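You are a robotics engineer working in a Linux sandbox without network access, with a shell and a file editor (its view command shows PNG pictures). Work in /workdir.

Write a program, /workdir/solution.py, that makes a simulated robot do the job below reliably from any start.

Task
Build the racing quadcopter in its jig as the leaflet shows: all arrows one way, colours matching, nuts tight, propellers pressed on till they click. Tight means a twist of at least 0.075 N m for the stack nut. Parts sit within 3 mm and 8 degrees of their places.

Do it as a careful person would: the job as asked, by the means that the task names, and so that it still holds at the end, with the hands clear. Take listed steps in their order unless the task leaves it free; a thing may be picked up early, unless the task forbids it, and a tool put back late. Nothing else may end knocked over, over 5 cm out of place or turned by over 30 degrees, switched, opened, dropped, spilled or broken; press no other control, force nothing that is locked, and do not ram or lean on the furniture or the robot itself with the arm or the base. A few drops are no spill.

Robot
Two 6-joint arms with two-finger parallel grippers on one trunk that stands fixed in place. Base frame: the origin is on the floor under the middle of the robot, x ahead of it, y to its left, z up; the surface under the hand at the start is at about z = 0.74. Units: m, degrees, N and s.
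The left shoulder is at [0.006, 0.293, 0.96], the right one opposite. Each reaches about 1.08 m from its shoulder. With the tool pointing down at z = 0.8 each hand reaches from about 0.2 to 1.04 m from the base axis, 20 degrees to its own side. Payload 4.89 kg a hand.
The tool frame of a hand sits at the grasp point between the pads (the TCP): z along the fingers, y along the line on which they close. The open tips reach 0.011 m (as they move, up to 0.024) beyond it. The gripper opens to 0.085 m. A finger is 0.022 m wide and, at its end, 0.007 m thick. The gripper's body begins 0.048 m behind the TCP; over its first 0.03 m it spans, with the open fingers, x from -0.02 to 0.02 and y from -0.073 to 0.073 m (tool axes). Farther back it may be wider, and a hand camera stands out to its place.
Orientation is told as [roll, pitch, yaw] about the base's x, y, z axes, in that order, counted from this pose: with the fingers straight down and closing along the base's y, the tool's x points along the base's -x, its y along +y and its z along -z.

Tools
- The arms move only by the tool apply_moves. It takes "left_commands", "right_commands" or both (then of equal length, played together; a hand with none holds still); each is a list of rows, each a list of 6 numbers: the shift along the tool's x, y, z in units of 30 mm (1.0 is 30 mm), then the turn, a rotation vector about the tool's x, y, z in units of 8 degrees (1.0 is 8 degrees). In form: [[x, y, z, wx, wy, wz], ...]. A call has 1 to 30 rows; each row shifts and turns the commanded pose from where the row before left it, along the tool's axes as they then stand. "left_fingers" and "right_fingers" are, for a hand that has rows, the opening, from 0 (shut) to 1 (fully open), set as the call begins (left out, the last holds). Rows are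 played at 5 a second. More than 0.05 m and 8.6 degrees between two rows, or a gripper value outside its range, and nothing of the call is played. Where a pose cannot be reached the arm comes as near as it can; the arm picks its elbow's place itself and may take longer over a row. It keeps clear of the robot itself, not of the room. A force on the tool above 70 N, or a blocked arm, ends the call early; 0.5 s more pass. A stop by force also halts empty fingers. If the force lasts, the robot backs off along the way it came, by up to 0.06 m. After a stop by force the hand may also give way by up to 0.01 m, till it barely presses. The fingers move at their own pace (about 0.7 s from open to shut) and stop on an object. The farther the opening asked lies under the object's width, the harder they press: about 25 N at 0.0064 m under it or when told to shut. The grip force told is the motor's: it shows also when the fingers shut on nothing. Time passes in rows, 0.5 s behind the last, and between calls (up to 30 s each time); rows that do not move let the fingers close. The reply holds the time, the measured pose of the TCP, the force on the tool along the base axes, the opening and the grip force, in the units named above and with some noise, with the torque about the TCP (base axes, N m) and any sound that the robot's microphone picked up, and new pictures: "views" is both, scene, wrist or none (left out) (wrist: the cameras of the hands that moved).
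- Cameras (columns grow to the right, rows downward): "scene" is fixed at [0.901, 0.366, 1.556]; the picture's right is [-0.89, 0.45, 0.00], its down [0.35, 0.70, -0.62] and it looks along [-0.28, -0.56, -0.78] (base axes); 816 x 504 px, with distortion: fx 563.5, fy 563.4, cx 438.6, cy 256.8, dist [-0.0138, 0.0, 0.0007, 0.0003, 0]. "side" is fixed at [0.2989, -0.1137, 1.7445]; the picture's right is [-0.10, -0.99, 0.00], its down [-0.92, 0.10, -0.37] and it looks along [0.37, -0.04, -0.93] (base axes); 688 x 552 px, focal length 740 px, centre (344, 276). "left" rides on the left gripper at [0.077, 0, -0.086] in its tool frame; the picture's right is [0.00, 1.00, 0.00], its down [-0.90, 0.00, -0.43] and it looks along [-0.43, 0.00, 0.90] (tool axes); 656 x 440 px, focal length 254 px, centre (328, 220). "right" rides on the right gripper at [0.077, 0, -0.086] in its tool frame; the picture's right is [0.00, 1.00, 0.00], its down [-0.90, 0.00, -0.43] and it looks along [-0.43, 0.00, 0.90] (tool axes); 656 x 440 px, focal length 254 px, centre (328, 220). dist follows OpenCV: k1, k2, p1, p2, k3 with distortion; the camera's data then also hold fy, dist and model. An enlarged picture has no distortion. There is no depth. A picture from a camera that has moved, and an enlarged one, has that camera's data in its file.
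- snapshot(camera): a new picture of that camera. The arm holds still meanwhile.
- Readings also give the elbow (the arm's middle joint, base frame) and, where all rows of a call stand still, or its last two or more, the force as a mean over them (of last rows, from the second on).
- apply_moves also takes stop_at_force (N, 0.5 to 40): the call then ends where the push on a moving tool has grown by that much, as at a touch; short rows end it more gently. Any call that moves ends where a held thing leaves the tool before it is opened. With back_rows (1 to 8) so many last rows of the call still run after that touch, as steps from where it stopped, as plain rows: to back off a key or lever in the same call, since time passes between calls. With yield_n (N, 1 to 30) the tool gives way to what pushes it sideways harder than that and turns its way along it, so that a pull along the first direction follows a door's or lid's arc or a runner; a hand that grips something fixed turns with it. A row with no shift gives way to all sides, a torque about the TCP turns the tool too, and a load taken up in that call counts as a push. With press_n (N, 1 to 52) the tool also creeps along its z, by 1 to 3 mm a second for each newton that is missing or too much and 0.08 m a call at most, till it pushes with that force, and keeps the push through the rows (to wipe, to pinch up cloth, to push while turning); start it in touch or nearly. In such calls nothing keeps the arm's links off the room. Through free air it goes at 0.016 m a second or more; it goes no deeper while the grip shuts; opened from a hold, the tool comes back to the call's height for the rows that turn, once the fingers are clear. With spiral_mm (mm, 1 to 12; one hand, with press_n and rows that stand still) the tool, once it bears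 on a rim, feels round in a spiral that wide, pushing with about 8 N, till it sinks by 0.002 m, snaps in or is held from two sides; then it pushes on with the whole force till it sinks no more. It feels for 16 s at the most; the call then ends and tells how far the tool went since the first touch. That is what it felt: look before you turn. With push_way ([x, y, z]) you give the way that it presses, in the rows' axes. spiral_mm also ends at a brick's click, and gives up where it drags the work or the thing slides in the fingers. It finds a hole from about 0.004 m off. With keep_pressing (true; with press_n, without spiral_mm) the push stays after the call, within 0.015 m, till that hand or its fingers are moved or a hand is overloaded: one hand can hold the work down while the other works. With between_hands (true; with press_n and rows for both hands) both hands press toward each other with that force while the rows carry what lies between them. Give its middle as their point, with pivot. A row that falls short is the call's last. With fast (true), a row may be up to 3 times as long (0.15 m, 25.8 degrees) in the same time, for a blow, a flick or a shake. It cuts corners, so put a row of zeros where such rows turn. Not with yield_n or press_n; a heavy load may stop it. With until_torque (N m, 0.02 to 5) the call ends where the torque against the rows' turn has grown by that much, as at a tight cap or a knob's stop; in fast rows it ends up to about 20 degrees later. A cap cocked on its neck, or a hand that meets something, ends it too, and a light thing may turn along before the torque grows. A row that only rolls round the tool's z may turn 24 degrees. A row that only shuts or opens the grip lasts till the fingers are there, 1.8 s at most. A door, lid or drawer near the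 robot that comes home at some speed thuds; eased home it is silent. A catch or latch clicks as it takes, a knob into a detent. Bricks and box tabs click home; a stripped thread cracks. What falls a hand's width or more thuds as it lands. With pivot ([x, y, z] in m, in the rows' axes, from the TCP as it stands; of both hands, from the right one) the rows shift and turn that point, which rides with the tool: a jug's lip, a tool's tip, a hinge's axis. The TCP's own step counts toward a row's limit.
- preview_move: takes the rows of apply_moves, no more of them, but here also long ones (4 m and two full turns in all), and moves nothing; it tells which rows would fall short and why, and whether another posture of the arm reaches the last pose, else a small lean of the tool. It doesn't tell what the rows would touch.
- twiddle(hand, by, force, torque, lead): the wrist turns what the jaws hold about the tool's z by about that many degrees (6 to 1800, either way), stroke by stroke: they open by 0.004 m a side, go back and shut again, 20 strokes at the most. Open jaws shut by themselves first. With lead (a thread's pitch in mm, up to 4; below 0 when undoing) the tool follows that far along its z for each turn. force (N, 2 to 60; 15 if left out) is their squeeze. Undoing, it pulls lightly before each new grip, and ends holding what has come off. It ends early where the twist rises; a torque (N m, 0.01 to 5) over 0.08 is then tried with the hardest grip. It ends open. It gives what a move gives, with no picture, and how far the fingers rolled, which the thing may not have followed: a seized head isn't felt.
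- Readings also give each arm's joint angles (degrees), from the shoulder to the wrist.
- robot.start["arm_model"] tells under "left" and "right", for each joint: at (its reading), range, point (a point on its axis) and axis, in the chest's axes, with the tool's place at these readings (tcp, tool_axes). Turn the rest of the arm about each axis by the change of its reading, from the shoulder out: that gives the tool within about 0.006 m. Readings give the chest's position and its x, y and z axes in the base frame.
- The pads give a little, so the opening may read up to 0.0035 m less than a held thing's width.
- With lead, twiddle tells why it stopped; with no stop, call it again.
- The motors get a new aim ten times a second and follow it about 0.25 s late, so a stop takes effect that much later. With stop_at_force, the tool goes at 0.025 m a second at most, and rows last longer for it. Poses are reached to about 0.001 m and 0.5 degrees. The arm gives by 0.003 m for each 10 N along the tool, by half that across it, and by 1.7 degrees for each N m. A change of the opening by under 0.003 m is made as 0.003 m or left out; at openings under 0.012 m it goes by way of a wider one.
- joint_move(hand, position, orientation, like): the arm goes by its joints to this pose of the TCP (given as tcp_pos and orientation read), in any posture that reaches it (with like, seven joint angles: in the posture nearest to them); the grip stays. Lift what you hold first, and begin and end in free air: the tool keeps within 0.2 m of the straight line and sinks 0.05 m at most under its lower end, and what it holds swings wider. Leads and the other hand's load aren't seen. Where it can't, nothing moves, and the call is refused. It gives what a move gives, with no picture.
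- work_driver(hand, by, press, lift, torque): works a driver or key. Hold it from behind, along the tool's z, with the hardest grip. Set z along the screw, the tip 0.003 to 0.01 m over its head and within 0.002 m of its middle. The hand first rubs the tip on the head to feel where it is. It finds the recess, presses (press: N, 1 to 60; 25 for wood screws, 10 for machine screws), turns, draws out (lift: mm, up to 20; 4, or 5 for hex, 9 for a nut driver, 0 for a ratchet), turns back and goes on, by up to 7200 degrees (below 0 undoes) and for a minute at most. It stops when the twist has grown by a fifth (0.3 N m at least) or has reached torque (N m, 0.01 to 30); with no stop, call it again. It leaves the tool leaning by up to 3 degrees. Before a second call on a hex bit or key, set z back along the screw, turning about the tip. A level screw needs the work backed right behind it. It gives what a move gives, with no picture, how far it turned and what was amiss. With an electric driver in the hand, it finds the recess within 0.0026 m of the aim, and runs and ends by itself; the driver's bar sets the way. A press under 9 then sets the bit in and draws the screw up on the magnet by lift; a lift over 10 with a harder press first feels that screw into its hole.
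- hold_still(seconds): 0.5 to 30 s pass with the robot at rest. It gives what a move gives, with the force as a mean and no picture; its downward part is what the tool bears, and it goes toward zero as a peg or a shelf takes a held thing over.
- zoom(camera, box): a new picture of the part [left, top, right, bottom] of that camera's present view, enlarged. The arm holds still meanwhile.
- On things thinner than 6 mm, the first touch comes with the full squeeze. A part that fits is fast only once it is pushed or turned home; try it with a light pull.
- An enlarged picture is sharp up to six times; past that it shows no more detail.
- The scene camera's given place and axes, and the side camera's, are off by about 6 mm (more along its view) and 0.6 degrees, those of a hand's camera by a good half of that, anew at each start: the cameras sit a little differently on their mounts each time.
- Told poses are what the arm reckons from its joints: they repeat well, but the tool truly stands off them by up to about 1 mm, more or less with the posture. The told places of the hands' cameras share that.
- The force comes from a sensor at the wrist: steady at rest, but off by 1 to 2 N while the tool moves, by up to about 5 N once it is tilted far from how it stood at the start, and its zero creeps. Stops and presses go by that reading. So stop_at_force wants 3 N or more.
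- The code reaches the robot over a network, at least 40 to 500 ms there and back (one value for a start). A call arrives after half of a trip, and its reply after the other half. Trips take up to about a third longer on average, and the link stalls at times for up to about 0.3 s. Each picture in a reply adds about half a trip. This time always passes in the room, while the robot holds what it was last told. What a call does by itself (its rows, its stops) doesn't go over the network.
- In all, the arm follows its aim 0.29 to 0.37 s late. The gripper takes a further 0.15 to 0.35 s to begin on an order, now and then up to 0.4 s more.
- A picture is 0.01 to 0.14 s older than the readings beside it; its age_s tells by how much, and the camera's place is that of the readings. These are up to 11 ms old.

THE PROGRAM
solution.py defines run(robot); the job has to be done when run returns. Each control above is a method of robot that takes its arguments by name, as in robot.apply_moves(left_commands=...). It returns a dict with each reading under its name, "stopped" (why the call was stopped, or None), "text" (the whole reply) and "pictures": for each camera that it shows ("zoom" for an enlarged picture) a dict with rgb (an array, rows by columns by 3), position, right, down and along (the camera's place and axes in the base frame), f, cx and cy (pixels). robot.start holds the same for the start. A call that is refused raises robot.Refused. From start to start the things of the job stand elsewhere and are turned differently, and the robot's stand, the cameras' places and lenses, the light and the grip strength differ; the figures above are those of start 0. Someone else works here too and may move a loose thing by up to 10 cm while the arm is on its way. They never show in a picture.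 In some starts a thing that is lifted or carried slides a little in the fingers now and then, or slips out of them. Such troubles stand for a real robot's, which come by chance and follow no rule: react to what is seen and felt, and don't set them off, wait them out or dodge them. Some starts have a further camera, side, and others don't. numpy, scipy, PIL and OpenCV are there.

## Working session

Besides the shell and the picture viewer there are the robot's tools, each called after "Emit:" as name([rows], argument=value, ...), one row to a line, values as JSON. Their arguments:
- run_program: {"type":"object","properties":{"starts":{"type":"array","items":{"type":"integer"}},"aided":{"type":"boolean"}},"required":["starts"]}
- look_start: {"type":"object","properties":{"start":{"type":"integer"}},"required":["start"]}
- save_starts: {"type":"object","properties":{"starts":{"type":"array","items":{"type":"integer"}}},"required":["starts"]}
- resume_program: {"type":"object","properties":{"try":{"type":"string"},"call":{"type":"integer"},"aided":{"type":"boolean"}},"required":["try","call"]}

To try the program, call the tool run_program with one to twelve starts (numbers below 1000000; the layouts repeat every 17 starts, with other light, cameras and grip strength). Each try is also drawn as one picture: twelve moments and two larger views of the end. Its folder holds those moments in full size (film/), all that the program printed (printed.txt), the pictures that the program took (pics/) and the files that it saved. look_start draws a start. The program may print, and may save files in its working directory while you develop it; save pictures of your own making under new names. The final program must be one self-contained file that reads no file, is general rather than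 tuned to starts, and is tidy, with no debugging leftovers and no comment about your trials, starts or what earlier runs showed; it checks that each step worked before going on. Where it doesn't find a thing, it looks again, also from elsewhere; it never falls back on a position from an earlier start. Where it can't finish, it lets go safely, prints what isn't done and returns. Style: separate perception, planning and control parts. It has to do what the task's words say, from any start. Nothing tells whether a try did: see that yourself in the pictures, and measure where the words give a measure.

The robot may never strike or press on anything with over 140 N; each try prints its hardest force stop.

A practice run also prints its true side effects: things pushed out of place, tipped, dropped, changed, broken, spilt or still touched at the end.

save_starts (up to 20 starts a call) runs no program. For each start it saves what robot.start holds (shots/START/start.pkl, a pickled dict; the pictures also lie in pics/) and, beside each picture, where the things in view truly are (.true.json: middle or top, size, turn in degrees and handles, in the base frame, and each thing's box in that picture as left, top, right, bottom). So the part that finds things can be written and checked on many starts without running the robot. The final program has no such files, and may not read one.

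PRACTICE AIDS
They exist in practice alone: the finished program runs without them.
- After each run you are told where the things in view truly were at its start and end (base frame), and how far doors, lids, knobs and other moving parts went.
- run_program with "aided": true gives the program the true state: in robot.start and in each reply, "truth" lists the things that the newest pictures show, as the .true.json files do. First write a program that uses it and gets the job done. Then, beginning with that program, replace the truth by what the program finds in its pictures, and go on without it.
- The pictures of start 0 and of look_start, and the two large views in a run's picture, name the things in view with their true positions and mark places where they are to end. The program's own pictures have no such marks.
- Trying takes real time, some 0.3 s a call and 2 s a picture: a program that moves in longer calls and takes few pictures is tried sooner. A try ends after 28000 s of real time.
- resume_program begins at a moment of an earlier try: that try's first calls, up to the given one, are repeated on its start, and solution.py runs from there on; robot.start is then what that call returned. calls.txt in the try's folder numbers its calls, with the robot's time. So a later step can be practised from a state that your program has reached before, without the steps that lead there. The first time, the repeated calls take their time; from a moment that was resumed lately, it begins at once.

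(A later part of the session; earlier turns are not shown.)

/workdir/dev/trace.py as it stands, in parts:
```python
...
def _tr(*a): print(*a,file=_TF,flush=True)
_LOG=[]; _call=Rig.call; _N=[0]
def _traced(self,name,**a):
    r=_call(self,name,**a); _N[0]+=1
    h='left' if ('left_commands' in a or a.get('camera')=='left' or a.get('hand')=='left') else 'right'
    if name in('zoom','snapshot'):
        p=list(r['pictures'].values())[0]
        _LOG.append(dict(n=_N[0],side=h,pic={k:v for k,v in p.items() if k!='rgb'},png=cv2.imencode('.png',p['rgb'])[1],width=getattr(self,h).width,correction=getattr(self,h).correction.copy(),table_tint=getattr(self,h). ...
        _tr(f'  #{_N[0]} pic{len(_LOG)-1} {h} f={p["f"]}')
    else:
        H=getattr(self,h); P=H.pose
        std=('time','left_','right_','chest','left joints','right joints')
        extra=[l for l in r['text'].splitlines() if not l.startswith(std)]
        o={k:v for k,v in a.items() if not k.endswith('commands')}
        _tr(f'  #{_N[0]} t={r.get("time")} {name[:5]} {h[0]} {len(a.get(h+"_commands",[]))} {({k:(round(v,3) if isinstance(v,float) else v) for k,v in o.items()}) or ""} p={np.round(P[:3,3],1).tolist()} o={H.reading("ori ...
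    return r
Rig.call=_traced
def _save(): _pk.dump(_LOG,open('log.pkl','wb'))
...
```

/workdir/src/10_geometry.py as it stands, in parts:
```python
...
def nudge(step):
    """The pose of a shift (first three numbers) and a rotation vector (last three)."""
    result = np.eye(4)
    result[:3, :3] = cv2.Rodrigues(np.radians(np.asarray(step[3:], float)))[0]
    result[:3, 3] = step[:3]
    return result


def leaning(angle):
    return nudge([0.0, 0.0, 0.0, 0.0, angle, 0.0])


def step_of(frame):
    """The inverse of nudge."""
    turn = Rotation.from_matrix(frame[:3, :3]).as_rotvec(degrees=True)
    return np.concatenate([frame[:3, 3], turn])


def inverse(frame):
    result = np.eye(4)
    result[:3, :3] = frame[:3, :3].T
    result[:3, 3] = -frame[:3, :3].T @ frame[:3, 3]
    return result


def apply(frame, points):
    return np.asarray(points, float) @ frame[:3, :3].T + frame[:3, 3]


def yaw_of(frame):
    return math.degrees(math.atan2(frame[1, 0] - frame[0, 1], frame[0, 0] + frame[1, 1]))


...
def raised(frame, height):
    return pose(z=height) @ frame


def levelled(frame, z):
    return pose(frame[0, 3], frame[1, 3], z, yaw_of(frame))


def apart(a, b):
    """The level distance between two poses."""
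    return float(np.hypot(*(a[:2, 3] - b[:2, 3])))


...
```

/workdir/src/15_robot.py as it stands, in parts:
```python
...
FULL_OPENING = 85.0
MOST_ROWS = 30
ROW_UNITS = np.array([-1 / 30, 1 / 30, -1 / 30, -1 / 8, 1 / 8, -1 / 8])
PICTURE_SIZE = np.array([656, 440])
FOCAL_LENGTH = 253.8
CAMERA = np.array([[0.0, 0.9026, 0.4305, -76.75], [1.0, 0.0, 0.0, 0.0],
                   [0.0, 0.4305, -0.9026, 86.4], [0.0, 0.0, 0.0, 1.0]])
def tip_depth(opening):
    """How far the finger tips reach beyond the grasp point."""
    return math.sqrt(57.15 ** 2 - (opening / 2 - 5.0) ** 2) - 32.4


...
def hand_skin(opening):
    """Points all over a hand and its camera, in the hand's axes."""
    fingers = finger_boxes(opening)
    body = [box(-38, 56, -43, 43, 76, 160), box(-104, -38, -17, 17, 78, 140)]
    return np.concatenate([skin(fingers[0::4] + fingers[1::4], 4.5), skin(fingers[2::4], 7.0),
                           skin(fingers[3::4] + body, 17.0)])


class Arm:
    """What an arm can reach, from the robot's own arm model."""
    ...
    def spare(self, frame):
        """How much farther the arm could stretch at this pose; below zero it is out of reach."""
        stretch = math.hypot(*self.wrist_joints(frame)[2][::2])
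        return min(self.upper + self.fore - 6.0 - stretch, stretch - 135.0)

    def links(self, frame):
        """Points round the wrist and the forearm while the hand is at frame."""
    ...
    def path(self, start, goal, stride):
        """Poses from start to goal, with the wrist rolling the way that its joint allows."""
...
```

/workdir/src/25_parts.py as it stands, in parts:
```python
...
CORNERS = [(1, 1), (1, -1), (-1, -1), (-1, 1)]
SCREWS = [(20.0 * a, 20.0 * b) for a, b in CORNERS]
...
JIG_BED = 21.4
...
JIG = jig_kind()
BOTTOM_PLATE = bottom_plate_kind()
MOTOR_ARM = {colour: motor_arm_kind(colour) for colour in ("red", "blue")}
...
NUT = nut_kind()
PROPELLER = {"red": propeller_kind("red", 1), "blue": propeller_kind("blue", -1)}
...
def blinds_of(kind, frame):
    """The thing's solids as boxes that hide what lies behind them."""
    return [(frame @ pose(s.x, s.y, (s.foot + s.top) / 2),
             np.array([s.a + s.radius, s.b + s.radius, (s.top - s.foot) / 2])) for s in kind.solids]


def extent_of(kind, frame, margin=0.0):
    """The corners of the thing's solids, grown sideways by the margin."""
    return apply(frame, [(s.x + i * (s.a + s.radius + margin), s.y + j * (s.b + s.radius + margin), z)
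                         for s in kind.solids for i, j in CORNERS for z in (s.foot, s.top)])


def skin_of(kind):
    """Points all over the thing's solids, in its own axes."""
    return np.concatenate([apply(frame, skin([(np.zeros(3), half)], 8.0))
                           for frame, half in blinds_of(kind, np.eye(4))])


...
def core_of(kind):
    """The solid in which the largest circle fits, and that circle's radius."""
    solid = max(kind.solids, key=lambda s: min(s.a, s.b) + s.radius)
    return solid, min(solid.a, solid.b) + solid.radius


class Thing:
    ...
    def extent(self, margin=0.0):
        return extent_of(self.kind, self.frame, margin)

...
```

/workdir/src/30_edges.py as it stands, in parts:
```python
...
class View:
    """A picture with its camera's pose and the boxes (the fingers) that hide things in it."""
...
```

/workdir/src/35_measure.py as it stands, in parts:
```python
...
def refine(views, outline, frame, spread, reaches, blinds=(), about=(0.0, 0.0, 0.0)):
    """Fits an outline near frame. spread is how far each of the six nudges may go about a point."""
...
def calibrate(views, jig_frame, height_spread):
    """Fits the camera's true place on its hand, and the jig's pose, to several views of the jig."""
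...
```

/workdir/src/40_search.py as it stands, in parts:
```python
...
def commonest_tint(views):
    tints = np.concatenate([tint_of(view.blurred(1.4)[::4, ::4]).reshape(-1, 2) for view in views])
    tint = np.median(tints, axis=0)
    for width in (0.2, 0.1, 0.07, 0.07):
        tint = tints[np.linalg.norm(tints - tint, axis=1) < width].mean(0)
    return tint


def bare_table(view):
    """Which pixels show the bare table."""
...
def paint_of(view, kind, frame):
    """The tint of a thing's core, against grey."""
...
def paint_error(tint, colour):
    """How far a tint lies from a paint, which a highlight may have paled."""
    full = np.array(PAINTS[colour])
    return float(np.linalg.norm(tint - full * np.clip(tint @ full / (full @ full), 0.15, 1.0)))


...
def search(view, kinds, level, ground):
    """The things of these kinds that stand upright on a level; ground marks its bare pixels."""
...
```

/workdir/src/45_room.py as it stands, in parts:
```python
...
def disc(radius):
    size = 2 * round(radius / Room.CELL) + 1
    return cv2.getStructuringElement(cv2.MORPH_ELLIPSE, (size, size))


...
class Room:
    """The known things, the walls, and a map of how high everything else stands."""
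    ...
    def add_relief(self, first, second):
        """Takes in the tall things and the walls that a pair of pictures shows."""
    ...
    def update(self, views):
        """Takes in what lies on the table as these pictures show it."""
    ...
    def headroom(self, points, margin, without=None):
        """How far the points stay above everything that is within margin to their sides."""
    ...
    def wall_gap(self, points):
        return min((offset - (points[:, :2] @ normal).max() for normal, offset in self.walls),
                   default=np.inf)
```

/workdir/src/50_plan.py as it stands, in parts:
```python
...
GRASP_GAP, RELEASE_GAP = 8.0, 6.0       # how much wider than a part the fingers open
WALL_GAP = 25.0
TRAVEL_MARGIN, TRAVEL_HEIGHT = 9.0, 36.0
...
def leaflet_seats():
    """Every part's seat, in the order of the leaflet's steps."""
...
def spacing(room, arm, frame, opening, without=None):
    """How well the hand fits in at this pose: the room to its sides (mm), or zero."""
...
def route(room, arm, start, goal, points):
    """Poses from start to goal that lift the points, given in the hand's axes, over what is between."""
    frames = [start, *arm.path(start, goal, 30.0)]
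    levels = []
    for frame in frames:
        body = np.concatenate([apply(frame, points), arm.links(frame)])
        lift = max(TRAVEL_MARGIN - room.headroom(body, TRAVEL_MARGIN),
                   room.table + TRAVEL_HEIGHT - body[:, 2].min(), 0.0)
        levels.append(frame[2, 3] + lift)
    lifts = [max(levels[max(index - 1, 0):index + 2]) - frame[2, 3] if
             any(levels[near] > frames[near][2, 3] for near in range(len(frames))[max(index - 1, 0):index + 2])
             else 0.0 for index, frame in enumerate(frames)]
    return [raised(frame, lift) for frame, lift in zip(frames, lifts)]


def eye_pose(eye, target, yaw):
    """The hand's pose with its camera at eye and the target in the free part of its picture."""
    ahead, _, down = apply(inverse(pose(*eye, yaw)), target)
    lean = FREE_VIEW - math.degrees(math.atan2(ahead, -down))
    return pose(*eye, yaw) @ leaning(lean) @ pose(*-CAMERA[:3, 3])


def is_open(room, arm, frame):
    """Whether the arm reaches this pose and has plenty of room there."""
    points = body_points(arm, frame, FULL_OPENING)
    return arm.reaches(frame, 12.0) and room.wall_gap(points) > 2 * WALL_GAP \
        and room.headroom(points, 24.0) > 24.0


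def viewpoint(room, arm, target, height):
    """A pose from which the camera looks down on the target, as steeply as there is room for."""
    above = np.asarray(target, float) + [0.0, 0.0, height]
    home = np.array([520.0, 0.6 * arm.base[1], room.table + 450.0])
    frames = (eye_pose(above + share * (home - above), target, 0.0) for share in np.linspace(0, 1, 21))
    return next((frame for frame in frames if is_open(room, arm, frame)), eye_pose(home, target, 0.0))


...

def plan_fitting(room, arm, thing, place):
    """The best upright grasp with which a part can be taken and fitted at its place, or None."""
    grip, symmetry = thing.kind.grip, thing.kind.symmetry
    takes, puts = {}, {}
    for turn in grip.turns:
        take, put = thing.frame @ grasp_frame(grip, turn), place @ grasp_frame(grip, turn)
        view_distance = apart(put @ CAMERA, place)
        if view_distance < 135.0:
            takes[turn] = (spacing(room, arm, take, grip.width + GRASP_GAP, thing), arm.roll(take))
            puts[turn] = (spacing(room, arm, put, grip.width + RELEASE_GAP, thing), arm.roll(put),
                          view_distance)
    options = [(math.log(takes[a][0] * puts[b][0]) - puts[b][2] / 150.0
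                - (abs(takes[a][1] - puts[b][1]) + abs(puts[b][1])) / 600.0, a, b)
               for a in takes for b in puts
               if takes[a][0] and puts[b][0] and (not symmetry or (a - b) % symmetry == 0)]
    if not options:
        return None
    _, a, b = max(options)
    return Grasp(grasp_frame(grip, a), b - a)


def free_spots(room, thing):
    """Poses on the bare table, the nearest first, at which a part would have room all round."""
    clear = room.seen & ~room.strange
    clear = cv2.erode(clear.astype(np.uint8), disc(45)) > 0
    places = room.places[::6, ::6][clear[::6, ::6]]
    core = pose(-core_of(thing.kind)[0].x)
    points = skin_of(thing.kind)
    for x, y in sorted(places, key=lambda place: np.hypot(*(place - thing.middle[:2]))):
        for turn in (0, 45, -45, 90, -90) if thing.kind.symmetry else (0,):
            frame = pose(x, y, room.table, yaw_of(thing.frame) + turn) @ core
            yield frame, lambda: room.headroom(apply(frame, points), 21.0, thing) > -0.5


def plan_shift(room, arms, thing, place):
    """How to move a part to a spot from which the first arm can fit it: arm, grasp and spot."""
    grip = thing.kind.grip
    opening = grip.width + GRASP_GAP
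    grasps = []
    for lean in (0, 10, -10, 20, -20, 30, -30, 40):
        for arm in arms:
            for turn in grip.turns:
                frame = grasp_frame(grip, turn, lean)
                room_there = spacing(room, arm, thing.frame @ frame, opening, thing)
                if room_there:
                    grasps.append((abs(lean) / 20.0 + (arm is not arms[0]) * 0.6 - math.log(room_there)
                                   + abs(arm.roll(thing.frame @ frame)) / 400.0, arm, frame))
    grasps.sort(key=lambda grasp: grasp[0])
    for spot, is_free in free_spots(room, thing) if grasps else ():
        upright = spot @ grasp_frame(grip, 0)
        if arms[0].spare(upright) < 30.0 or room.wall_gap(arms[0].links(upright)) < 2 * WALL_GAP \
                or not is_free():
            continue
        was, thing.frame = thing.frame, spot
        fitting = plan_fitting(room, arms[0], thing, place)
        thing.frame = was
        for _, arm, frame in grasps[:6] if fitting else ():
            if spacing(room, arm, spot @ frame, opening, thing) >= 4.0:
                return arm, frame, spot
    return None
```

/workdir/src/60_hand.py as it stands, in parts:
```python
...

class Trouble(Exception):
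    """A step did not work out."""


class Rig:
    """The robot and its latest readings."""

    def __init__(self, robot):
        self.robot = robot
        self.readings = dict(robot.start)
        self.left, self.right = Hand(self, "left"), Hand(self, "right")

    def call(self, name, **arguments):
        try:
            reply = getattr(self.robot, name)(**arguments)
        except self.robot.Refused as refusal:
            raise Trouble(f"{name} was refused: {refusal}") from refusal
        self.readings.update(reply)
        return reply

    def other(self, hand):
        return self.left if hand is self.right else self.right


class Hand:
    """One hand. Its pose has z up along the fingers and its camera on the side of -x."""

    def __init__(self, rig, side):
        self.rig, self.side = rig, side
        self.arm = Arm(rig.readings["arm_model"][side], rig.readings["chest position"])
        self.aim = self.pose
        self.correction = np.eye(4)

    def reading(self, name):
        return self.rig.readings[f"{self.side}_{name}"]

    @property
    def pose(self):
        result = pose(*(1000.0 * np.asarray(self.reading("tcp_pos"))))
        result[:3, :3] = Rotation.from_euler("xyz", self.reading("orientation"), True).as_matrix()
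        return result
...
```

```bash
cd /workdir; python3 - <<'E'
s=open('/workdir/src/50_plan.py').read()
old=s[s.index("    levels = []\n"):s.index("def eye_pose")]
s=s.replace(old,'''    lowest = []
    for frame in frames:
        body = np.concatenate([apply(frame, points), arm.links(frame)])
        lowest.append(frame[2, 3] + max(TRAVEL_MARGIN - room.headroom(body, TRAVEL_MARGIN),
                                        room.table + TRAVEL_HEIGHT - body[:, 2].min()))
    return [raised(frame, max(0.0, max(lowest[max(index - 1, 0):index + 2]) - frame[2, 3]))
            for index, frame in enumerate(frames)]


''')
old=s[s.index("def free_spots"):s.index("def plan_shift")]
s=s.replace(old,'''def free_spots(room, arm, thing):
    """Poses on the bare table within the arm's easy reach at which a part would have room all round."""
    clear = cv2.erode((room.seen & ~room.strange).astype(np.uint8), disc(45)) > 0
    places = room.places[::6, ::6][clear[::6, ::6]]
    points = skin_of(thing.kind)
    for x, y in sorted(places, key=lambda place: np.hypot(*(place - thing.middle[:2]))):
        upright = pose(x, y, room.table + 30.0)
        if arm.spare(upright) > 30.0 and room.wall_gap(arm.links(upright)) > 2 * WALL_GAP:
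            for turn in (0, 45, -45, 90, -90) if thing.kind.symmetry else (0,):
                spot = pose(x, y, room.table, yaw_of(thing.frame) + turn) @ pose(-thing.kind.grip.x)
                if room.headroom(apply(spot, points), 21.0, thing) > -0.5:
                    yield spot


''')
old=s[s.index("    for spot, is_free in"):]
s=s.replace(old,'''    for spot in free_spots(room, arms[0], thing) if grasps else ():
        if plan_fitting(room, arms[0], thing, spot, place):
            for _, arm, frame in grasps[:6]:
                if spacing(room, arm, spot @ frame, opening, thing) >= 4.0:
                    return arm, frame, spot
    return None
''')
s=s.replace('''def plan_fitting(room, arm, thing, place):
    """The best upright grasp with which a part can be taken and fitted at its place, or None."""''','''def plan_fitting(room, arm, thing, spot, place):
    """The best upright grasp with which a part can be taken from a spot and fitted, or None."""''').replace("take, put = thing.frame @ grasp_frame","take, put = spot @ grasp_frame")
open('/workdir/src/50_plan.py','w').write(s)

s=open('/workdir/src/60_hand.py').read()
s=s[:s.index("class Trouble")]+'''class Trouble(Exception):
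    """The job cannot go on."""


class Slip(Exception):
    """A part has left the fingers."""


# A part in the fingers, and its pose in the hand's axes.
Load = namedtuple("Load", "thing frame")


class Link:
    """The robot and its latest readings."""

    def __init__(self, robot):
        self.robot = robot
        self.readings = dict(robot.start)

    def call(self, name, **arguments):
        try:
            reply = getattr(self.robot, name)(**arguments)
        except self.robot.Refused as refusal:
            raise Trouble(f"{name} was refused: {refusal}") from refusal
        self.readings.update(reply)
        return reply


class Hand:
    """One hand. Its pose has z up along the fingers and its camera on the side of -x."""

    def __init__(self, link, side, room):
        self.link, self.side, self.room = link, side, room
        self.arm = Arm(link.readings["arm_model"][side], link.readings["chest position"])
        self.aim = self.pose
        self.load = None
        self.correction = np.eye(4)
        self.table_tint = None

    def reading(self, name):
        return self.link.readings[f"{self.side}_{name}"]

    @property
    def pose(self):
        result = pose(*(1000.0 * np.asarray(self.reading("tcp_pos"))))
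        result[:3, :3] = Rotation.from_euler("xyz", self.reading("orientation"), True).as_matrix()
        return result

    @property
    def width(self):
        return 1000.0 * self.reading("grip_width")

    def play(self, steps, opening=None, **options):
        """Plays steps, given in the hand's axes, as one call."""
        options[f"{self.side}_commands"] = [(step * ROW_UNITS).tolist() for step in steps]
        if opening is not None:
            options[f"{self.side}_fingers"] = float(np.clip(opening / FULL_OPENING, 0.0, 1.0))
        reply = self.link.call("apply_moves", **options)
        for step in steps:
            self.aim = self.aim @ nudge(step)
        error = step_of(inverse(self.aim) @ self.pose)
        self.aim = self.aim @ nudge(error if reply["stopped"] or np.abs(error).max() > 1.5 else error / 2)
        self.check_load(reply)
        return reply

    def check_load(self, reply):
        if self.load and (self.width < 0.5 * self.load.thing.kind.grip.width
                          or "left the tool" in (reply["stopped"] or "")):
            thing, frame = self.load
            thing.frame, self.load = self.pose @ frame, None
            raise Slip(thing)

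    def move(self, *goals, opening=None, stride=40.0, **options):
        """Goes through the goals in straight lines. Returns why it was stopped, or None."""
        steps, last = [], self.aim
        for goal in goals:
            for point in self.arm.path(last, goal, stride):
                steps.append(step_of(inverse(last) @ point))
                last = point
        for first in range(0, len(steps), MOST_ROWS):
            reply = self.play(steps[first:first + MOST_ROWS], opening, **options)
            opening = None
            if reply["stopped"]:
                return reply["stopped"]
        return None

    def travel(self, goal, opening=None):
        """Rises, crosses over whatever is in the way, and sinks to the goal."""
        points = hand_skin(round(max(self.width, opening or 0.0)))
        if self.load:
            points = np.concatenate([points, apply(self.load.frame, skin_of(self.load.thing.kind))])
        way = route(self.room, self.arm, self.aim, goal, points)
        if way[0][2, 3] > self.aim[2, 3] + 3.0:
            self.move(way[0], stride=20.0)
        stopped = self.move(*way[1:], opening=opening)
        if not stopped and way[-1][2, 3] > goal[2, 3] + 0.5:
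            stopped = self.move(goal, stride=20.0)
        if stopped:
            raise Trouble(f"the {self.side} arm was stopped on its way: {stopped}")

    def settle(self, goal, point):
        """Comes down to the goal until a point, given in the hand's axes, is well over its place."""
        for attempt in range(4):
            self.move(*([raised(goal, 4.0)] if attempt else []), goal, stride=10.0)
            if np.hypot(*(apply(self.pose, point) - apply(goal, point))[:2]) < 0.45:
                return

    def lower(self, goal, force):
        """Sinks to the goal unless it meets that much force first. Tells whether it did."""
        return bool(self.move(goal, stride=4.0, stop_at_force=force))

    def set_fingers(self, opening):
        self.play([np.zeros(6)] * 4, opening)

    def look(self, points=None):
        """A picture, enlarged as far as still shows all the points."""
        width, height = PICTURE_SIZE
        box = [0.0, 0.0, float(width), float(height)]
        if points is not None:
            seen = apply(inverse(self.pose @ CAMERA @ self.correction), points)
            pixels = FOCAL_LENGTH * seen[:, :2] / np.maximum(seen[:, 2:], 10.0) + PICTURE_SIZE / 2
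            low, high = np.clip([pixels.min(0), pixels.max(0)], 0, PICTURE_SIZE)
            half = PICTURE_SIZE / 2 * np.clip(((high - low) / PICTURE_SIZE).max(), 1 / 6, 1)
            middle = np.clip((low + high) / 2, half, PICTURE_SIZE - half)
            box = [float(edge) for edge in (*(middle - half), *(middle + half))]
        if box[2] - box[0] > 0.95 * width:
            picture = self.link.call("snapshot", camera=self.side)["pictures"][self.side]
        else:
            picture = self.link.call("zoom", camera=self.side, box=box)["pictures"]["zoom"]
        return View(picture, self.pose[:3, 3], self.correction, self.width, self.table_tint)
'''
open('/workdir/src/60_hand.py','w').write(s)
s=open('/workdir/dev/trace.py').read()
s=s.replace("_call=Rig.call","_call=Link.call; _H={}; _hi=Hand.__init__\ndef _hinit(self,link,side,room): _hi(self,link,side,room); _H[side]=self\nHand.__init__=_hinit\n_X=0").replace("Rig.call=","Link.call=").replace("getattr(self,h)","_H[h]")
open('/workdir/dev/trace.py','w').write(s)
E
cat > src/70_scout.py <<'E'
# ======================================================================================
# Control: getting to know the table
# ======================================================================================

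NOMINAL_TABLE = 740.0
TILE_ROWS, TILE_COLUMNS = (400.0, 600.0, 800.0, 1000.0), (-620.0, -300.0, 20.0, 320.0)
TILE_HALF, TILE_HEIGHT = (145.0, 215.0), 420.0


class Scout:
    """Looks over the table with both hands, one at a time, and keeps the room up to date."""

    def __init__(self, link):
        self.room = Room(NOMINAL_TABLE)
        self.right, self.left = (Hand(link, side, self.room) for side in ("right", "left"))
        self.jig = None

    def rest_pose(self, hand):
        return pose(400.0, hand.arm.base[1], self.room.table + 360.0)

    def park(self, hand):
        if np.linalg.norm(hand.aim[:3, 3] - self.rest_pose(hand)[:3, 3]) > 10.0:
            hand.travel(self.rest_pose(hand), FULL_OPENING)

    def use(self, hand):
        """Makes room for a hand by parking the other."""
        self.park(self.left if hand is self.right else self.right)
        return hand

    def begin(self):
        for hand in (self.left, self.right):
            hand.move(raised(hand.aim, max(0.0, self.rest_pose(hand)[2, 3] - hand.aim[2, 3])))
        self.map_relief(self.use(self.right), 560.0, -330.0)
        self.find_jig()
        self.feel_height()
        self.calibrate_camera(self.right)
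        views = self.tile_views(self.right, 0.0)
        self.map_relief(self.use(self.left), 620.0, 200.0)
        self.calibrate_camera(self.left)
        self.room.update(views + self.tile_views(self.left, 0.0))

    def map_relief(self, hand, x, y):
        table = self.room.table
        frame = eye_pose((x, y, table + 450.0), (x + 340.0, y, table + 120.0), 0.0)
        pair = []
        for aside in (-20.0, 20.0):
            hand.move(frame @ pose(y=aside), opening=FULL_OPENING)
            pair.append(hand.look())
        hand.travel(viewpoint(self.room, hand.arm, (x, y, table), TILE_HEIGHT))
        hand.table_tint = commonest_tint([hand.look(self.tile(x, y, 250.0, 300.0))])
        for view in pair:
            view.table_tint = hand.table_tint
        self.room.add_relief(*pair)

    def tile(self, x, y, half_x, half_y):
        return [(x + i * half_x, y + j * half_y, self.room.table) for i, j in CORNERS]

    def look_down(self, hand, x, y, half, height):
        hand.travel(viewpoint(self.room, hand.arm, (x, y, self.room.table), height), FULL_OPENING)
        return hand.look(self.tile(x, y, *half))

    def find_jig(self):
        for x, y in ((650, -200), (650, -400), (650, 0), (500, -200), (800, -200), (500, -400), (500, 0)):
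            view = self.look_down(self.right, x, y, (220.0, 300.0), 450.0)
            found = search(view, [JIG], self.room.table, bare_table(view))
            self.jig = max(found, key=lambda thing: thing.merit, default=None)
            if self.jig and self.jig.merit > 0.8:
                self.jig.fixed = True
                self.room.things.append(self.jig)
                return
        raise Trouble("the jig was not found")

    def feel_height(self):
        """Touches the jig's bed, which tells how high the table stands in the arm's reckoning."""
        hand, reach = self.right, JIG_BED + tip_depth(0.0)
        touch = pose(*self.jig.frame[:3, 3]) @ pose(z=reach)
        hand.travel(raised(touch, 25.0), 0.0)
        if not hand.lower(raised(touch, -20.0), 4.0):
            raise Trouble("the jig's bed was not felt")
        self.room.table = hand.pose[2, 3] - reach
        self.jig.frame = levelled(self.jig.frame, self.room.table)

    def calibrate_camera(self, hand):
        middle, heading = raised(self.jig.frame, 15.0)[:3, 3], hand.arm.heading(self.jig.frame)
        views = []
        for yaw, lean in ((-140, 0), (-70, -20), (0, 15), (70, -20), (140, 0)):
            frames = (pose(*middle, heading + yaw) @ leaning(share * lean) @ pose(17.0, 0.0, height)
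                      for height in (155.0, 200.0, 250.0) for share in (1.0, 0.5, 0.0))
            frame = next((frame for frame in frames if is_open(self.room, hand.arm, frame)), None)
            if frame is not None:
                hand.travel(frame, FULL_OPENING)
                views.append(hand.look(self.jig.extent()))
        correction, jig_frame, share = calibrate(views, self.jig.frame)
        if len(views) < 3 or share < 0.7:
            raise Trouble(f"the {hand.side} camera could not be calibrated on the jig")
        hand.correction = correction
        if hand is self.right:
            self.jig.frame = jig_frame

    def tile_views(self, hand, shift):
        """Pictures of that half of the table which is on the hand's side."""
        views = []
        for index, y in enumerate(TILE_COLUMNS[:2] if hand is self.right else TILE_COLUMNS[2:]):
            for x in TILE_ROWS[::-1] if index else TILE_ROWS:
                middle = np.array([[x - shift, y - 1.5 * shift]])
                if self.room.wall_gap(middle) > -60.0:
                    views.append(self.look_down(hand, *middle[0], TILE_HALF, TILE_HEIGHT))
        return views

    def survey(self, shift):
        self.room.update([view for hand in (self.left, self.right)
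                          for view in self.tile_views(self.use(hand), shift)])

    def look_around(self, hand, point):
        """Looks anew at what lies within a hand's breadth or so of a point."""
        self.room.update([self.look_down(hand, point[0] + ahead, point[1], (135.0, 200.0), 300.0)
                          for ahead in (-60.0, 60.0)])
E
cat > src/80_build.py <<'E'
# ======================================================================================
# Control: taking the parts and fitting them
# ======================================================================================

SURE_SHARE = 0.7            # of an outline that has to meet edges for a part to count as seen
FINE_REACHES = (2.0, 1.2, 0.8, 0.5, 0.4)
NUT_TORQUE, NUT_PITCH, NUT_TRAVEL = 0.1, 0.8, 4.6
PRESS_FORCE = 26.0


class Builder:
    """Fills the seats one after the other."""

    def __init__(self, link):
        self.link = link
        self.scout = Scout(link)
        self.room, self.hand = self.scout.room, self.scout.right
        self.seats = leaflet_seats()
        self.fitted = {}

    def build(self):
        self.scout.begin()
        for index in range(len(self.seats)):
            self.fill(index)

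    def carrier(self, seat):
        return self.scout.jig if seat.carrier is None else self.fitted[seat.carrier]

    def place(self, seat):
        return self.carrier(seat).frame @ seat.frame

    def blinds(self, without):
        """The boxes of all things but one, as far as they may hide that one."""
        things = [thing for thing in self.room.things if thing.fixed and thing.kind is not JIG]
        boxes = [blind for thing in things if thing is not without
                 for blind in blinds_of(thing.kind, thing.frame)]
        load = self.hand.load
        return boxes + (blinds_of(load.thing.kind, self.hand.pose @ load.frame) if load else [])

    def fill(self, index):
        seat = self.seats[index]
        for _ in range(12):
            try:
                turn = self.fetch(seat)
                if turn is None:
                    continue
                thing = self.put_on(seat, turn)
            except Slip as slip:
                thing = slip.args[0]
            if self.sits(thing, seat):
                self.fitted[index] = thing
                return
            self.scout.look_around(self.hand, thing.middle)
        raise Trouble(f"the {seat.kind.name} could not be fitted")

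    def candidates(self, kind):
        """The loose parts of a kind, the surest and nearest first."""
        for shift in (None, 70.0, 0.0):
            if shift is not None:
                self.scout.survey(shift)
            things = [thing for thing in self.room.things if thing.kind is kind and not thing.fixed]
            if things:
                sure = min(0.76, max(thing.merit for thing in things))
                return sorted((thing for thing in things if thing.merit >= sure),
                              key=lambda thing: apart(thing.frame, self.scout.jig.frame))
        raise Trouble(f"no {kind.name} was found")

    def fetch(self, seat):
        """Takes a part for the seat, and tells the turn at which to put it on.

        Tells None where it first had to look again or to move a part within reach."""
        things, place = self.candidates(seat.kind), self.place(seat)
        for thing in things:
            grasp = plan_fitting(self.room, self.hand.arm, thing, thing.frame, place)
            if grasp:
                return grasp.turn if self.take(self.scout.use(self.hand), thing, grasp.frame) else None
        for thing in things:
            shift = plan_shift(self.room, (self.hand.arm, self.scout.left.arm), thing, place)
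            if shift:
                arm, frame, spot = shift
                hand = self.scout.use(self.hand if arm is self.hand.arm else self.scout.left)
                if self.take(hand, thing, frame):
                    self.put_down(hand, spot)
                return None
        raise Trouble(f"no way was found to take a {seat.kind.name}")

    def confirm(self, hand, thing):
        """Measures a loose part from close by. Tells whether it is as the plan took it to be."""
        kind, planned = thing.kind, thing.frame
        view = hand.look(thing.extent(12.0))
        fit = refine([view], kind.outline, planned, [5, 5, 0.05, 0, 0, 5 if kind.symmetry else 0],
                     (7.0, 5.0, 3.0, *FINE_REACHES), about=(kind.grip.x, 0, 0))
        note("CONFIRM", kind.name, inverse(planned) @ fit.frame, fit)
        if fit.share < SURE_SHARE:
            self.room.things.remove(thing)
            self.scout.look_around(hand, thing.middle)
            return False
        thing.frame, thing.merit = fit.frame, 1.0
        thing.tint = (thing.tint + paint_of(view, kind, fit.frame)) / 2
        if kind in MOTOR_ARM.values():
            thing.kind = min(MOTOR_ARM.values(), key=lambda twin: paint_error(thing.tint, twin.colour))
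        return thing.kind is kind

    def take(self, hand, thing, grasp):
        """Closes the fingers on a loose part. Tells whether they hold it."""
        grip = thing.kind.grip
        hand.travel(raised(thing.frame @ grasp, 55.0), grip.width + GRASP_GAP)
        if not self.confirm(hand, thing):
            return False
        goal = thing.frame @ grasp
        hand.move(raised(goal, core_of(thing.kind)[0].top + 4.0 if thing.kind is not BOTTOM_PLATE else 22.0),
                  stride=20.0)
        hand.lower(goal, 5.0)
        if hand.pose[2, 3] < goal[2, 3] + 2.0:
            hand.set_fingers(0.0)
            if -4.5 < hand.width - grip.width < 2.0:
                self.room.things.remove(thing)
                hand.load = Load(thing, inverse(hand.pose) @ thing.frame)
                turn = 2.0 if thing.kind.symmetry else 0.0
                self.measure_load(hand, hand.look(thing.extent(5.0)), [1.5, 1.5, 0.05, 0, 0, turn])
                return True
            hand.set_fingers(grip.width + GRASP_GAP)
        hand.move(raised(hand.aim, 40.0))
        self.scout.look_around(hand, thing.middle)
        return False

    def measure_load(self, hand, view, spread, reaches=FINE_REACHES):
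        thing, frame = hand.load
        fit = refine([view], thing.kind.outline, view.hand @ frame, spread, reaches,
                     about=(thing.kind.grip.x, 0.0, thing.kind.grip.height + 4.0))
        note("HELD", thing.kind.name, inverse(view.hand @ frame) @ fit.frame, fit)
        if fit.share > 0.5:
            hand.load = Load(thing, inverse(view.hand) @ fit.frame)

    def let_go(self, hand):
        """Opens the fingers and lifts them off the part, which is then where the hand left it."""
        thing, frame = hand.load
        thing.frame, hand.load = hand.pose @ frame, None
        hand.set_fingers(thing.kind.grip.width + RELEASE_GAP)
        hand.move(raised(hand.aim, 55.0), stride=15.0)
        return thing

    def put_down(self, hand, spot):
        goal = spot @ inverse(hand.load.frame)
        hand.travel(raised(goal, 12.0))
        hand.lower(raised(goal, -3.0), 4.0)
        thing = self.let_go(hand)
        thing.frame = levelled(thing.frame, self.room.table)
        self.room.things.append(thing)

    def measure_carrier(self, view, seat):
        carrier = self.carrier(seat)
        fit = refine([view], carrier.kind.outline, carrier.frame, [1, 1, 0.3, 0, 0, 0.7], FINE_REACHES,
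                     self.blinds(carrier), about=seat.frame[:3, 3])
        note("TARGET", carrier.kind.name, inverse(carrier.frame @ seat.frame) @ fit.frame @ seat.frame, fit)
        if fit.share > 0.5:
            carrier.frame = fit.frame

    def surroundings(self, seat):
        """Points that a picture should take in for the seat's carrier to be measured."""
        if seat.carrier == 0:
            return apply(self.carrier(seat).frame, [(x, y, z) for x, y in SCREWS for z in (35.0, 56.0)])
        if seat.carrier is None:
            return apply(self.place(seat), [(60.0 * a, 35.0 * b, 0.0) for a, b in CORNERS])
        return apply(self.place(seat), [(17.0 * a, 17.0 * b, 0.0) for a, b in CORNERS])

    def put_on(self, seat, turn):
        """Brings the part in the hand onto its seat, makes it fast and lets go."""
        hand, kind = self.hand, seat.kind

        def goal():
            return self.place(seat) @ pose(yaw=turn) @ inverse(hand.load.frame)

        for attempt in range(4):
            hover = raised(goal(), seat.entry + 14.0)
            if attempt:
                hand.move(raised(hand.aim, hover[2, 3] - hand.aim[2, 3]), stride=8.0)
            else:
                hand.travel(hover)
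            held = extent_of(kind, hand.pose @ hand.load.frame, 2.0)
            view = hand.look(np.concatenate([held, self.surroundings(seat)]))
            turns = [1.0, 2.0, 1.0] if kind.symmetry else [0, 0, 0]
            self.measure_load(hand, view, [0.3, 0.3, 4.0, *turns], (5.0, 3.0, *FINE_REACHES))
            self.measure_carrier(view, seat)
            hole = (28.3, 0.0, 0.0) if kind in MOTOR_ARM.values() else (0.0, 0.0, 0.0)
            hand.settle(raised(goal(), seat.entry + 3.0), apply(hand.load.frame, hole))
            hand.lower(raised(goal(), -3.0), 4.0 if kind is NUT else 8.0)
            short = hand.pose[2, 3] - goal()[2, 3]
            note("DEPTH", kind.name, inverse(goal()) @ hand.pose)
            if short < (NUT_TRAVEL + 1.0 if kind is NUT else 2.5):
                if kind is NUT:
                    self.tighten()
                elif kind in PROPELLER.values():
                    self.press_home()
                return self.let_go(hand)
        raise Trouble(f"the {kind.name} does not go onto its seat")

    def tighten(self):
        hand = self.hand
        load, hand.load = hand.load, None
        for _ in range(3):
            reply = self.link.call("twiddle", hand=hand.side, by=1440, force=15, torque=NUT_TORQUE,
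                                   lead=NUT_PITCH)
            if reply["stopped"]:
                break
        hand.aim, hand.load = hand.pose, None
        self.load = load

    def press_home(self):
        self.hand.play([np.zeros(6)] * 8, press_n=PRESS_FORCE)

    def sits(self, thing, seat):
        """Whether the picture shows the part on its seat."""
        kind, place = seat.kind, self.place(seat)
        if kind.symmetry == 180:
            place = place @ pose(yaw=180 * round(yaw_of(inverse(place) @ thing.frame) / 180))
        view = self.hand.look(np.concatenate([extent_of(kind, place, 6.0), self.surroundings(seat)]))
        spread = [1, 1, 2, 1, 1, 1.5] if kind.symmetry else [0.3, 0.3, 3, 0, 0, 0]
        fit = refine([view], kind.outline, place, spread, (3.0, *FINE_REACHES), about=(kind.grip.x, 0, 0))
        note("SEAT", kind.name, inverse(place) @ fit.frame, fit)
        if fit.share < 0.5 or np.abs(step_of(inverse(place) @ fit.frame)).max() > 2.5:
            return False
        thing.frame, thing.fixed = levelled(fit.frame, place[2, 3]), True
        self.room.things.append(thing)
        return True


def run(robot):
    builder = Builder(Link(robot))
    try:
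        builder.build()
    except Trouble as trouble:
        print(f"Not finished: {trouble}.")
    builder.scout.park(builder.hand)
E
```

```text
(no output)
```

```bash
cd /workdir; ls -la src; wc -l src/*.py; grep -n "def calibrate" -A16 src/35_measure.py; cat dev/trace.py | head -12; grep -n "twiddle\|twidd" -A3 runs/015*/trace.txt | cut -c1-260 | head -40
```

```text
total 104
drwxr-xr-x 2 agent agent  4096 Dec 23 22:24 .
drwxr-xr-x 8 agent agent  4096 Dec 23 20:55 ..
-rw-r--r-- 1 agent agent   492 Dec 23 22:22 00_head.py
-rw-r--r-- 1 agent agent  1832 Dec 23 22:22 10_geometry.py
-rw-r--r-- 1 agent agent  5684 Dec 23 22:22 15_robot.py
-rw-r--r-- 1 agent agent  3854 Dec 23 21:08 20_outline.py
-rw-r--r-- 1 agent agent  9787 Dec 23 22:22 25_parts.py
-rw-r--r-- 1 agent agent  7909 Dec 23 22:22 30_edges.py
-rw-r--r-- 1 agent agent  1784 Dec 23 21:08 35_measure.py
-rw-r--r-- 1 agent agent  7653 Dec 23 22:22 40_search.py
-rw-r--r-- 1 agent agent  7604 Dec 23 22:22 45_room.py
-rw-r--r-- 1 agent agent  7238 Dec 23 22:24 50_plan.py
-rw-r--r-- 1 agent agent  5793 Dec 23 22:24 60_hand.py
-rw-r--r-- 1 agent agent  5597 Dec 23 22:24 70_scout.py
-rw-r--r-- 1 agent agent 10847 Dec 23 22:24 80_build.py
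   13 src/00_head.py
   65 src/10_geometry.py
  124 src/15_robot.py
   86 src/20_outline.py
  204 src/25_parts.py
  157 src/30_edges.py
   41 src/35_measure.py
  150 src/40_search.py
  140 src/45_room.py
  143 src/50_plan.py
  134 src/60_hand.py
  117 src/70_scout.py
  234 src/80_build.py
 1608 total
30:def calibrate(views, jig_frame, height_spread):
31-    """Fits the camera's true place on its hand, and the jig's pose, to several views of the jig."""
32-    def jig_at(values):
33-        return jig_frame @ pose(*values[6:])
34-
35-    def frames(values):
36-        return [inverse(view.hand @ CAMERA @ nudge(values[:6])) @ jig_at(values) for view in views]
37-
38-    sightings = [Sighting(view, JIG.outline, ()) for view in views]
39-    spread = [5, 5, 5, 0.7, 0.7, 0.7, 8, 8, height_spread, 2]
40-    values, _, share = fit_edges(sightings, frames, spread, (9, 7, 5, 3, 2, 1.2, 0.8, 0.6))
41-    return nudge(values[:6]), jig_at(values), share
import pickle as _pk, time as _tm, os as _os
_TF=open('trace.txt','w')
def _tr(*a): print(*a,file=_TF,flush=True)
_LOG=[]; _call=Link.call; _H={}; _hi=Hand.__init__
def _hinit(self,link,side,room): _hi(self,link,side,room); _H[side]=self
Hand.__init__=_hinit
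_X=0; _N=[0]
def _traced(self,name,**a):
    r=_call(self,name,**a); _N[0]+=1
    h='left' if ('left_commands' in a or a.get('camera')=='left' or a.get('hand')=='left') else 'right'
    if name in('zoom','snapshot'):
        p=list(r['pictures'].values())[0]
18:  #14 t=364.9 twidd r 0 {'hand': 'right', 'by': 360, 'force': 15, 'torque': 0.085, 'lead': 0.8} p=[679.6, -206.0, 844.7] o=[-0.2, 0.2, -148.2] F=[-1.4, 0.8, -0.1] w=24.3 g=0.1 fingers rolled: 360.0 strokes: 3
19-TW [-0.16, -0.06, 4.29, -179.8, 0.2, -0.1] {'stopped': None, 'time': 364.9, 'fingers rolled': 360.0, 'strokes': 3, 'pictures': {}}
20-0189, 0.3951, 1.377]
21-right_tcp_pos: [0.6796, -0.206, 0.8447]
--
35:  #16 t=393.9 twidd r 0 {'hand': 'right', 'by': 360, 'force': 15, 'torque': 0.085, 'lead': 0.8} p=[679.9, -205.6, 844.2] o=[0.1, 0.1, -148.1] F=[-0.1, 0.0, 0.1] w=24.3 g=0.1 fingers rolled: 360.0 strokes: 3
36-TW [0.31, 0.13, 3.79, -179.7, -0.1, -0.0] {'stopped': None, 'time': 393.9, 'fingers rolled': 360.0, 'strokes': 3, 'pictures': {}}
37-
38-  #17 pic3 right f=940.2
39:  #18 t=423.1 twidd r 0 {'hand': 'right', 'by': 360, 'force': 15, 'torque': 0.085, 'lead': 0.8} p=[680.1, -205.7, 843.1] o=[0.2, -0.2, -148.0] F=[-0.5, 0.1, 1.2] w=24.3 g=0.0 fingers rolled: 360.0 strokes: 3
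40-TW [0.42, -0.06, 2.69, -179.6, -0.2, 0.3] {'stopped': None, 'time': 423.1, 'fingers rolled': 360.0, 'strokes': 3, 'pictures': {}}
41-
42-  #19 pic4 right f=937.0
43:  #20 t=452.2 twidd r 0 {'hand': 'right', 'by': 360, 'force': 15, 'torque': 0.085, 'lead': 0.8} p=[680.2, -205.6, 842.3] o=[0.3, -0.4, -148.1] F=[-0.2, 0.3, 0.3] w=24.3 g=0.1 fingers rolled: 360.0 strokes: 3
44-TW [0.56, -0.03, 1.89, -179.7, -0.3, 0.5] {'stopped': None, 'time': 452.2, 'fingers rolled': 360.0, 'strokes': 3, 'pictures': {}}
45-
46-  #21 pic5 right f=931.5
--
67:  #37 t=523.6 twidd r 0 {'hand': 'right', 'by': 720, 'force': 15, 'torque': 0.085, 'lead': 0.8} p=[640.6, -196.5, 840.1] o=[-0.2, 0.0, -57.9] F=[-0.2, 0.9, 0.4] w=24.9 g=0.1 fingers rolled: 720.0 strokes: 5
68-TW [-0.55, -0.61, 3.6, 0.4, -0.1, -0.0] {'stopped': None, 'time': 523.6, 'fingers rolled': 720.0, 'strokes': 5, 'pictures': {}}
69-0189, 0.3951, 1.377]
70-right_tcp_pos: [0.6406, -0.1965, 0.8401]
--
84:  #39 t=575.1 twidd r 0 {'hand': 'right', 'by': 720, 'force': 15, 'torque': 0.085, 'lead': 0.8} p=[641.5, -196.0, 838.6] o=[-0.9, 0.6, -58.0] F=[-0.9, 0.7, 0.4] w=24.9 g=0.1 fingers rolled: 720.0 strokes: 5
85-TW [-0.5, 0.42, 2.1, 0.31, -0.8, 0.6] {'stopped': None, 'time': 575.1, 'fingers rolled': 720.0, 'strokes': 5, 'pictures': {}}
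86-
87-  #40 pic10 right f=905.1
88:  #41 t=635.0 twidd r 0 {'hand': 'right', 'by': 720, 'force': 15, 'torque': 0.085, 'lead': 0.8} p=[642.0, -195.5, 837.8] o=[-0.7, 0.6, 5.0] F=[-0.5, 0.4, 0.6] w=24.9 g=0.1 fingers rolled: 664.0 strokes: 6 stopped: the twist at the wrist rose to the torque a
89-TW [-0.66, 1.11, 1.3, 63.3, -0.75, -0.36] {'stopped': 'the twist at the wrist rose to the torque asked for', 'time': 635.0, 'fingers rolled': 664.0, 'strokes': 6, 'pictures': {}}
90-
91-  #42 pic11 right f=691.1
```

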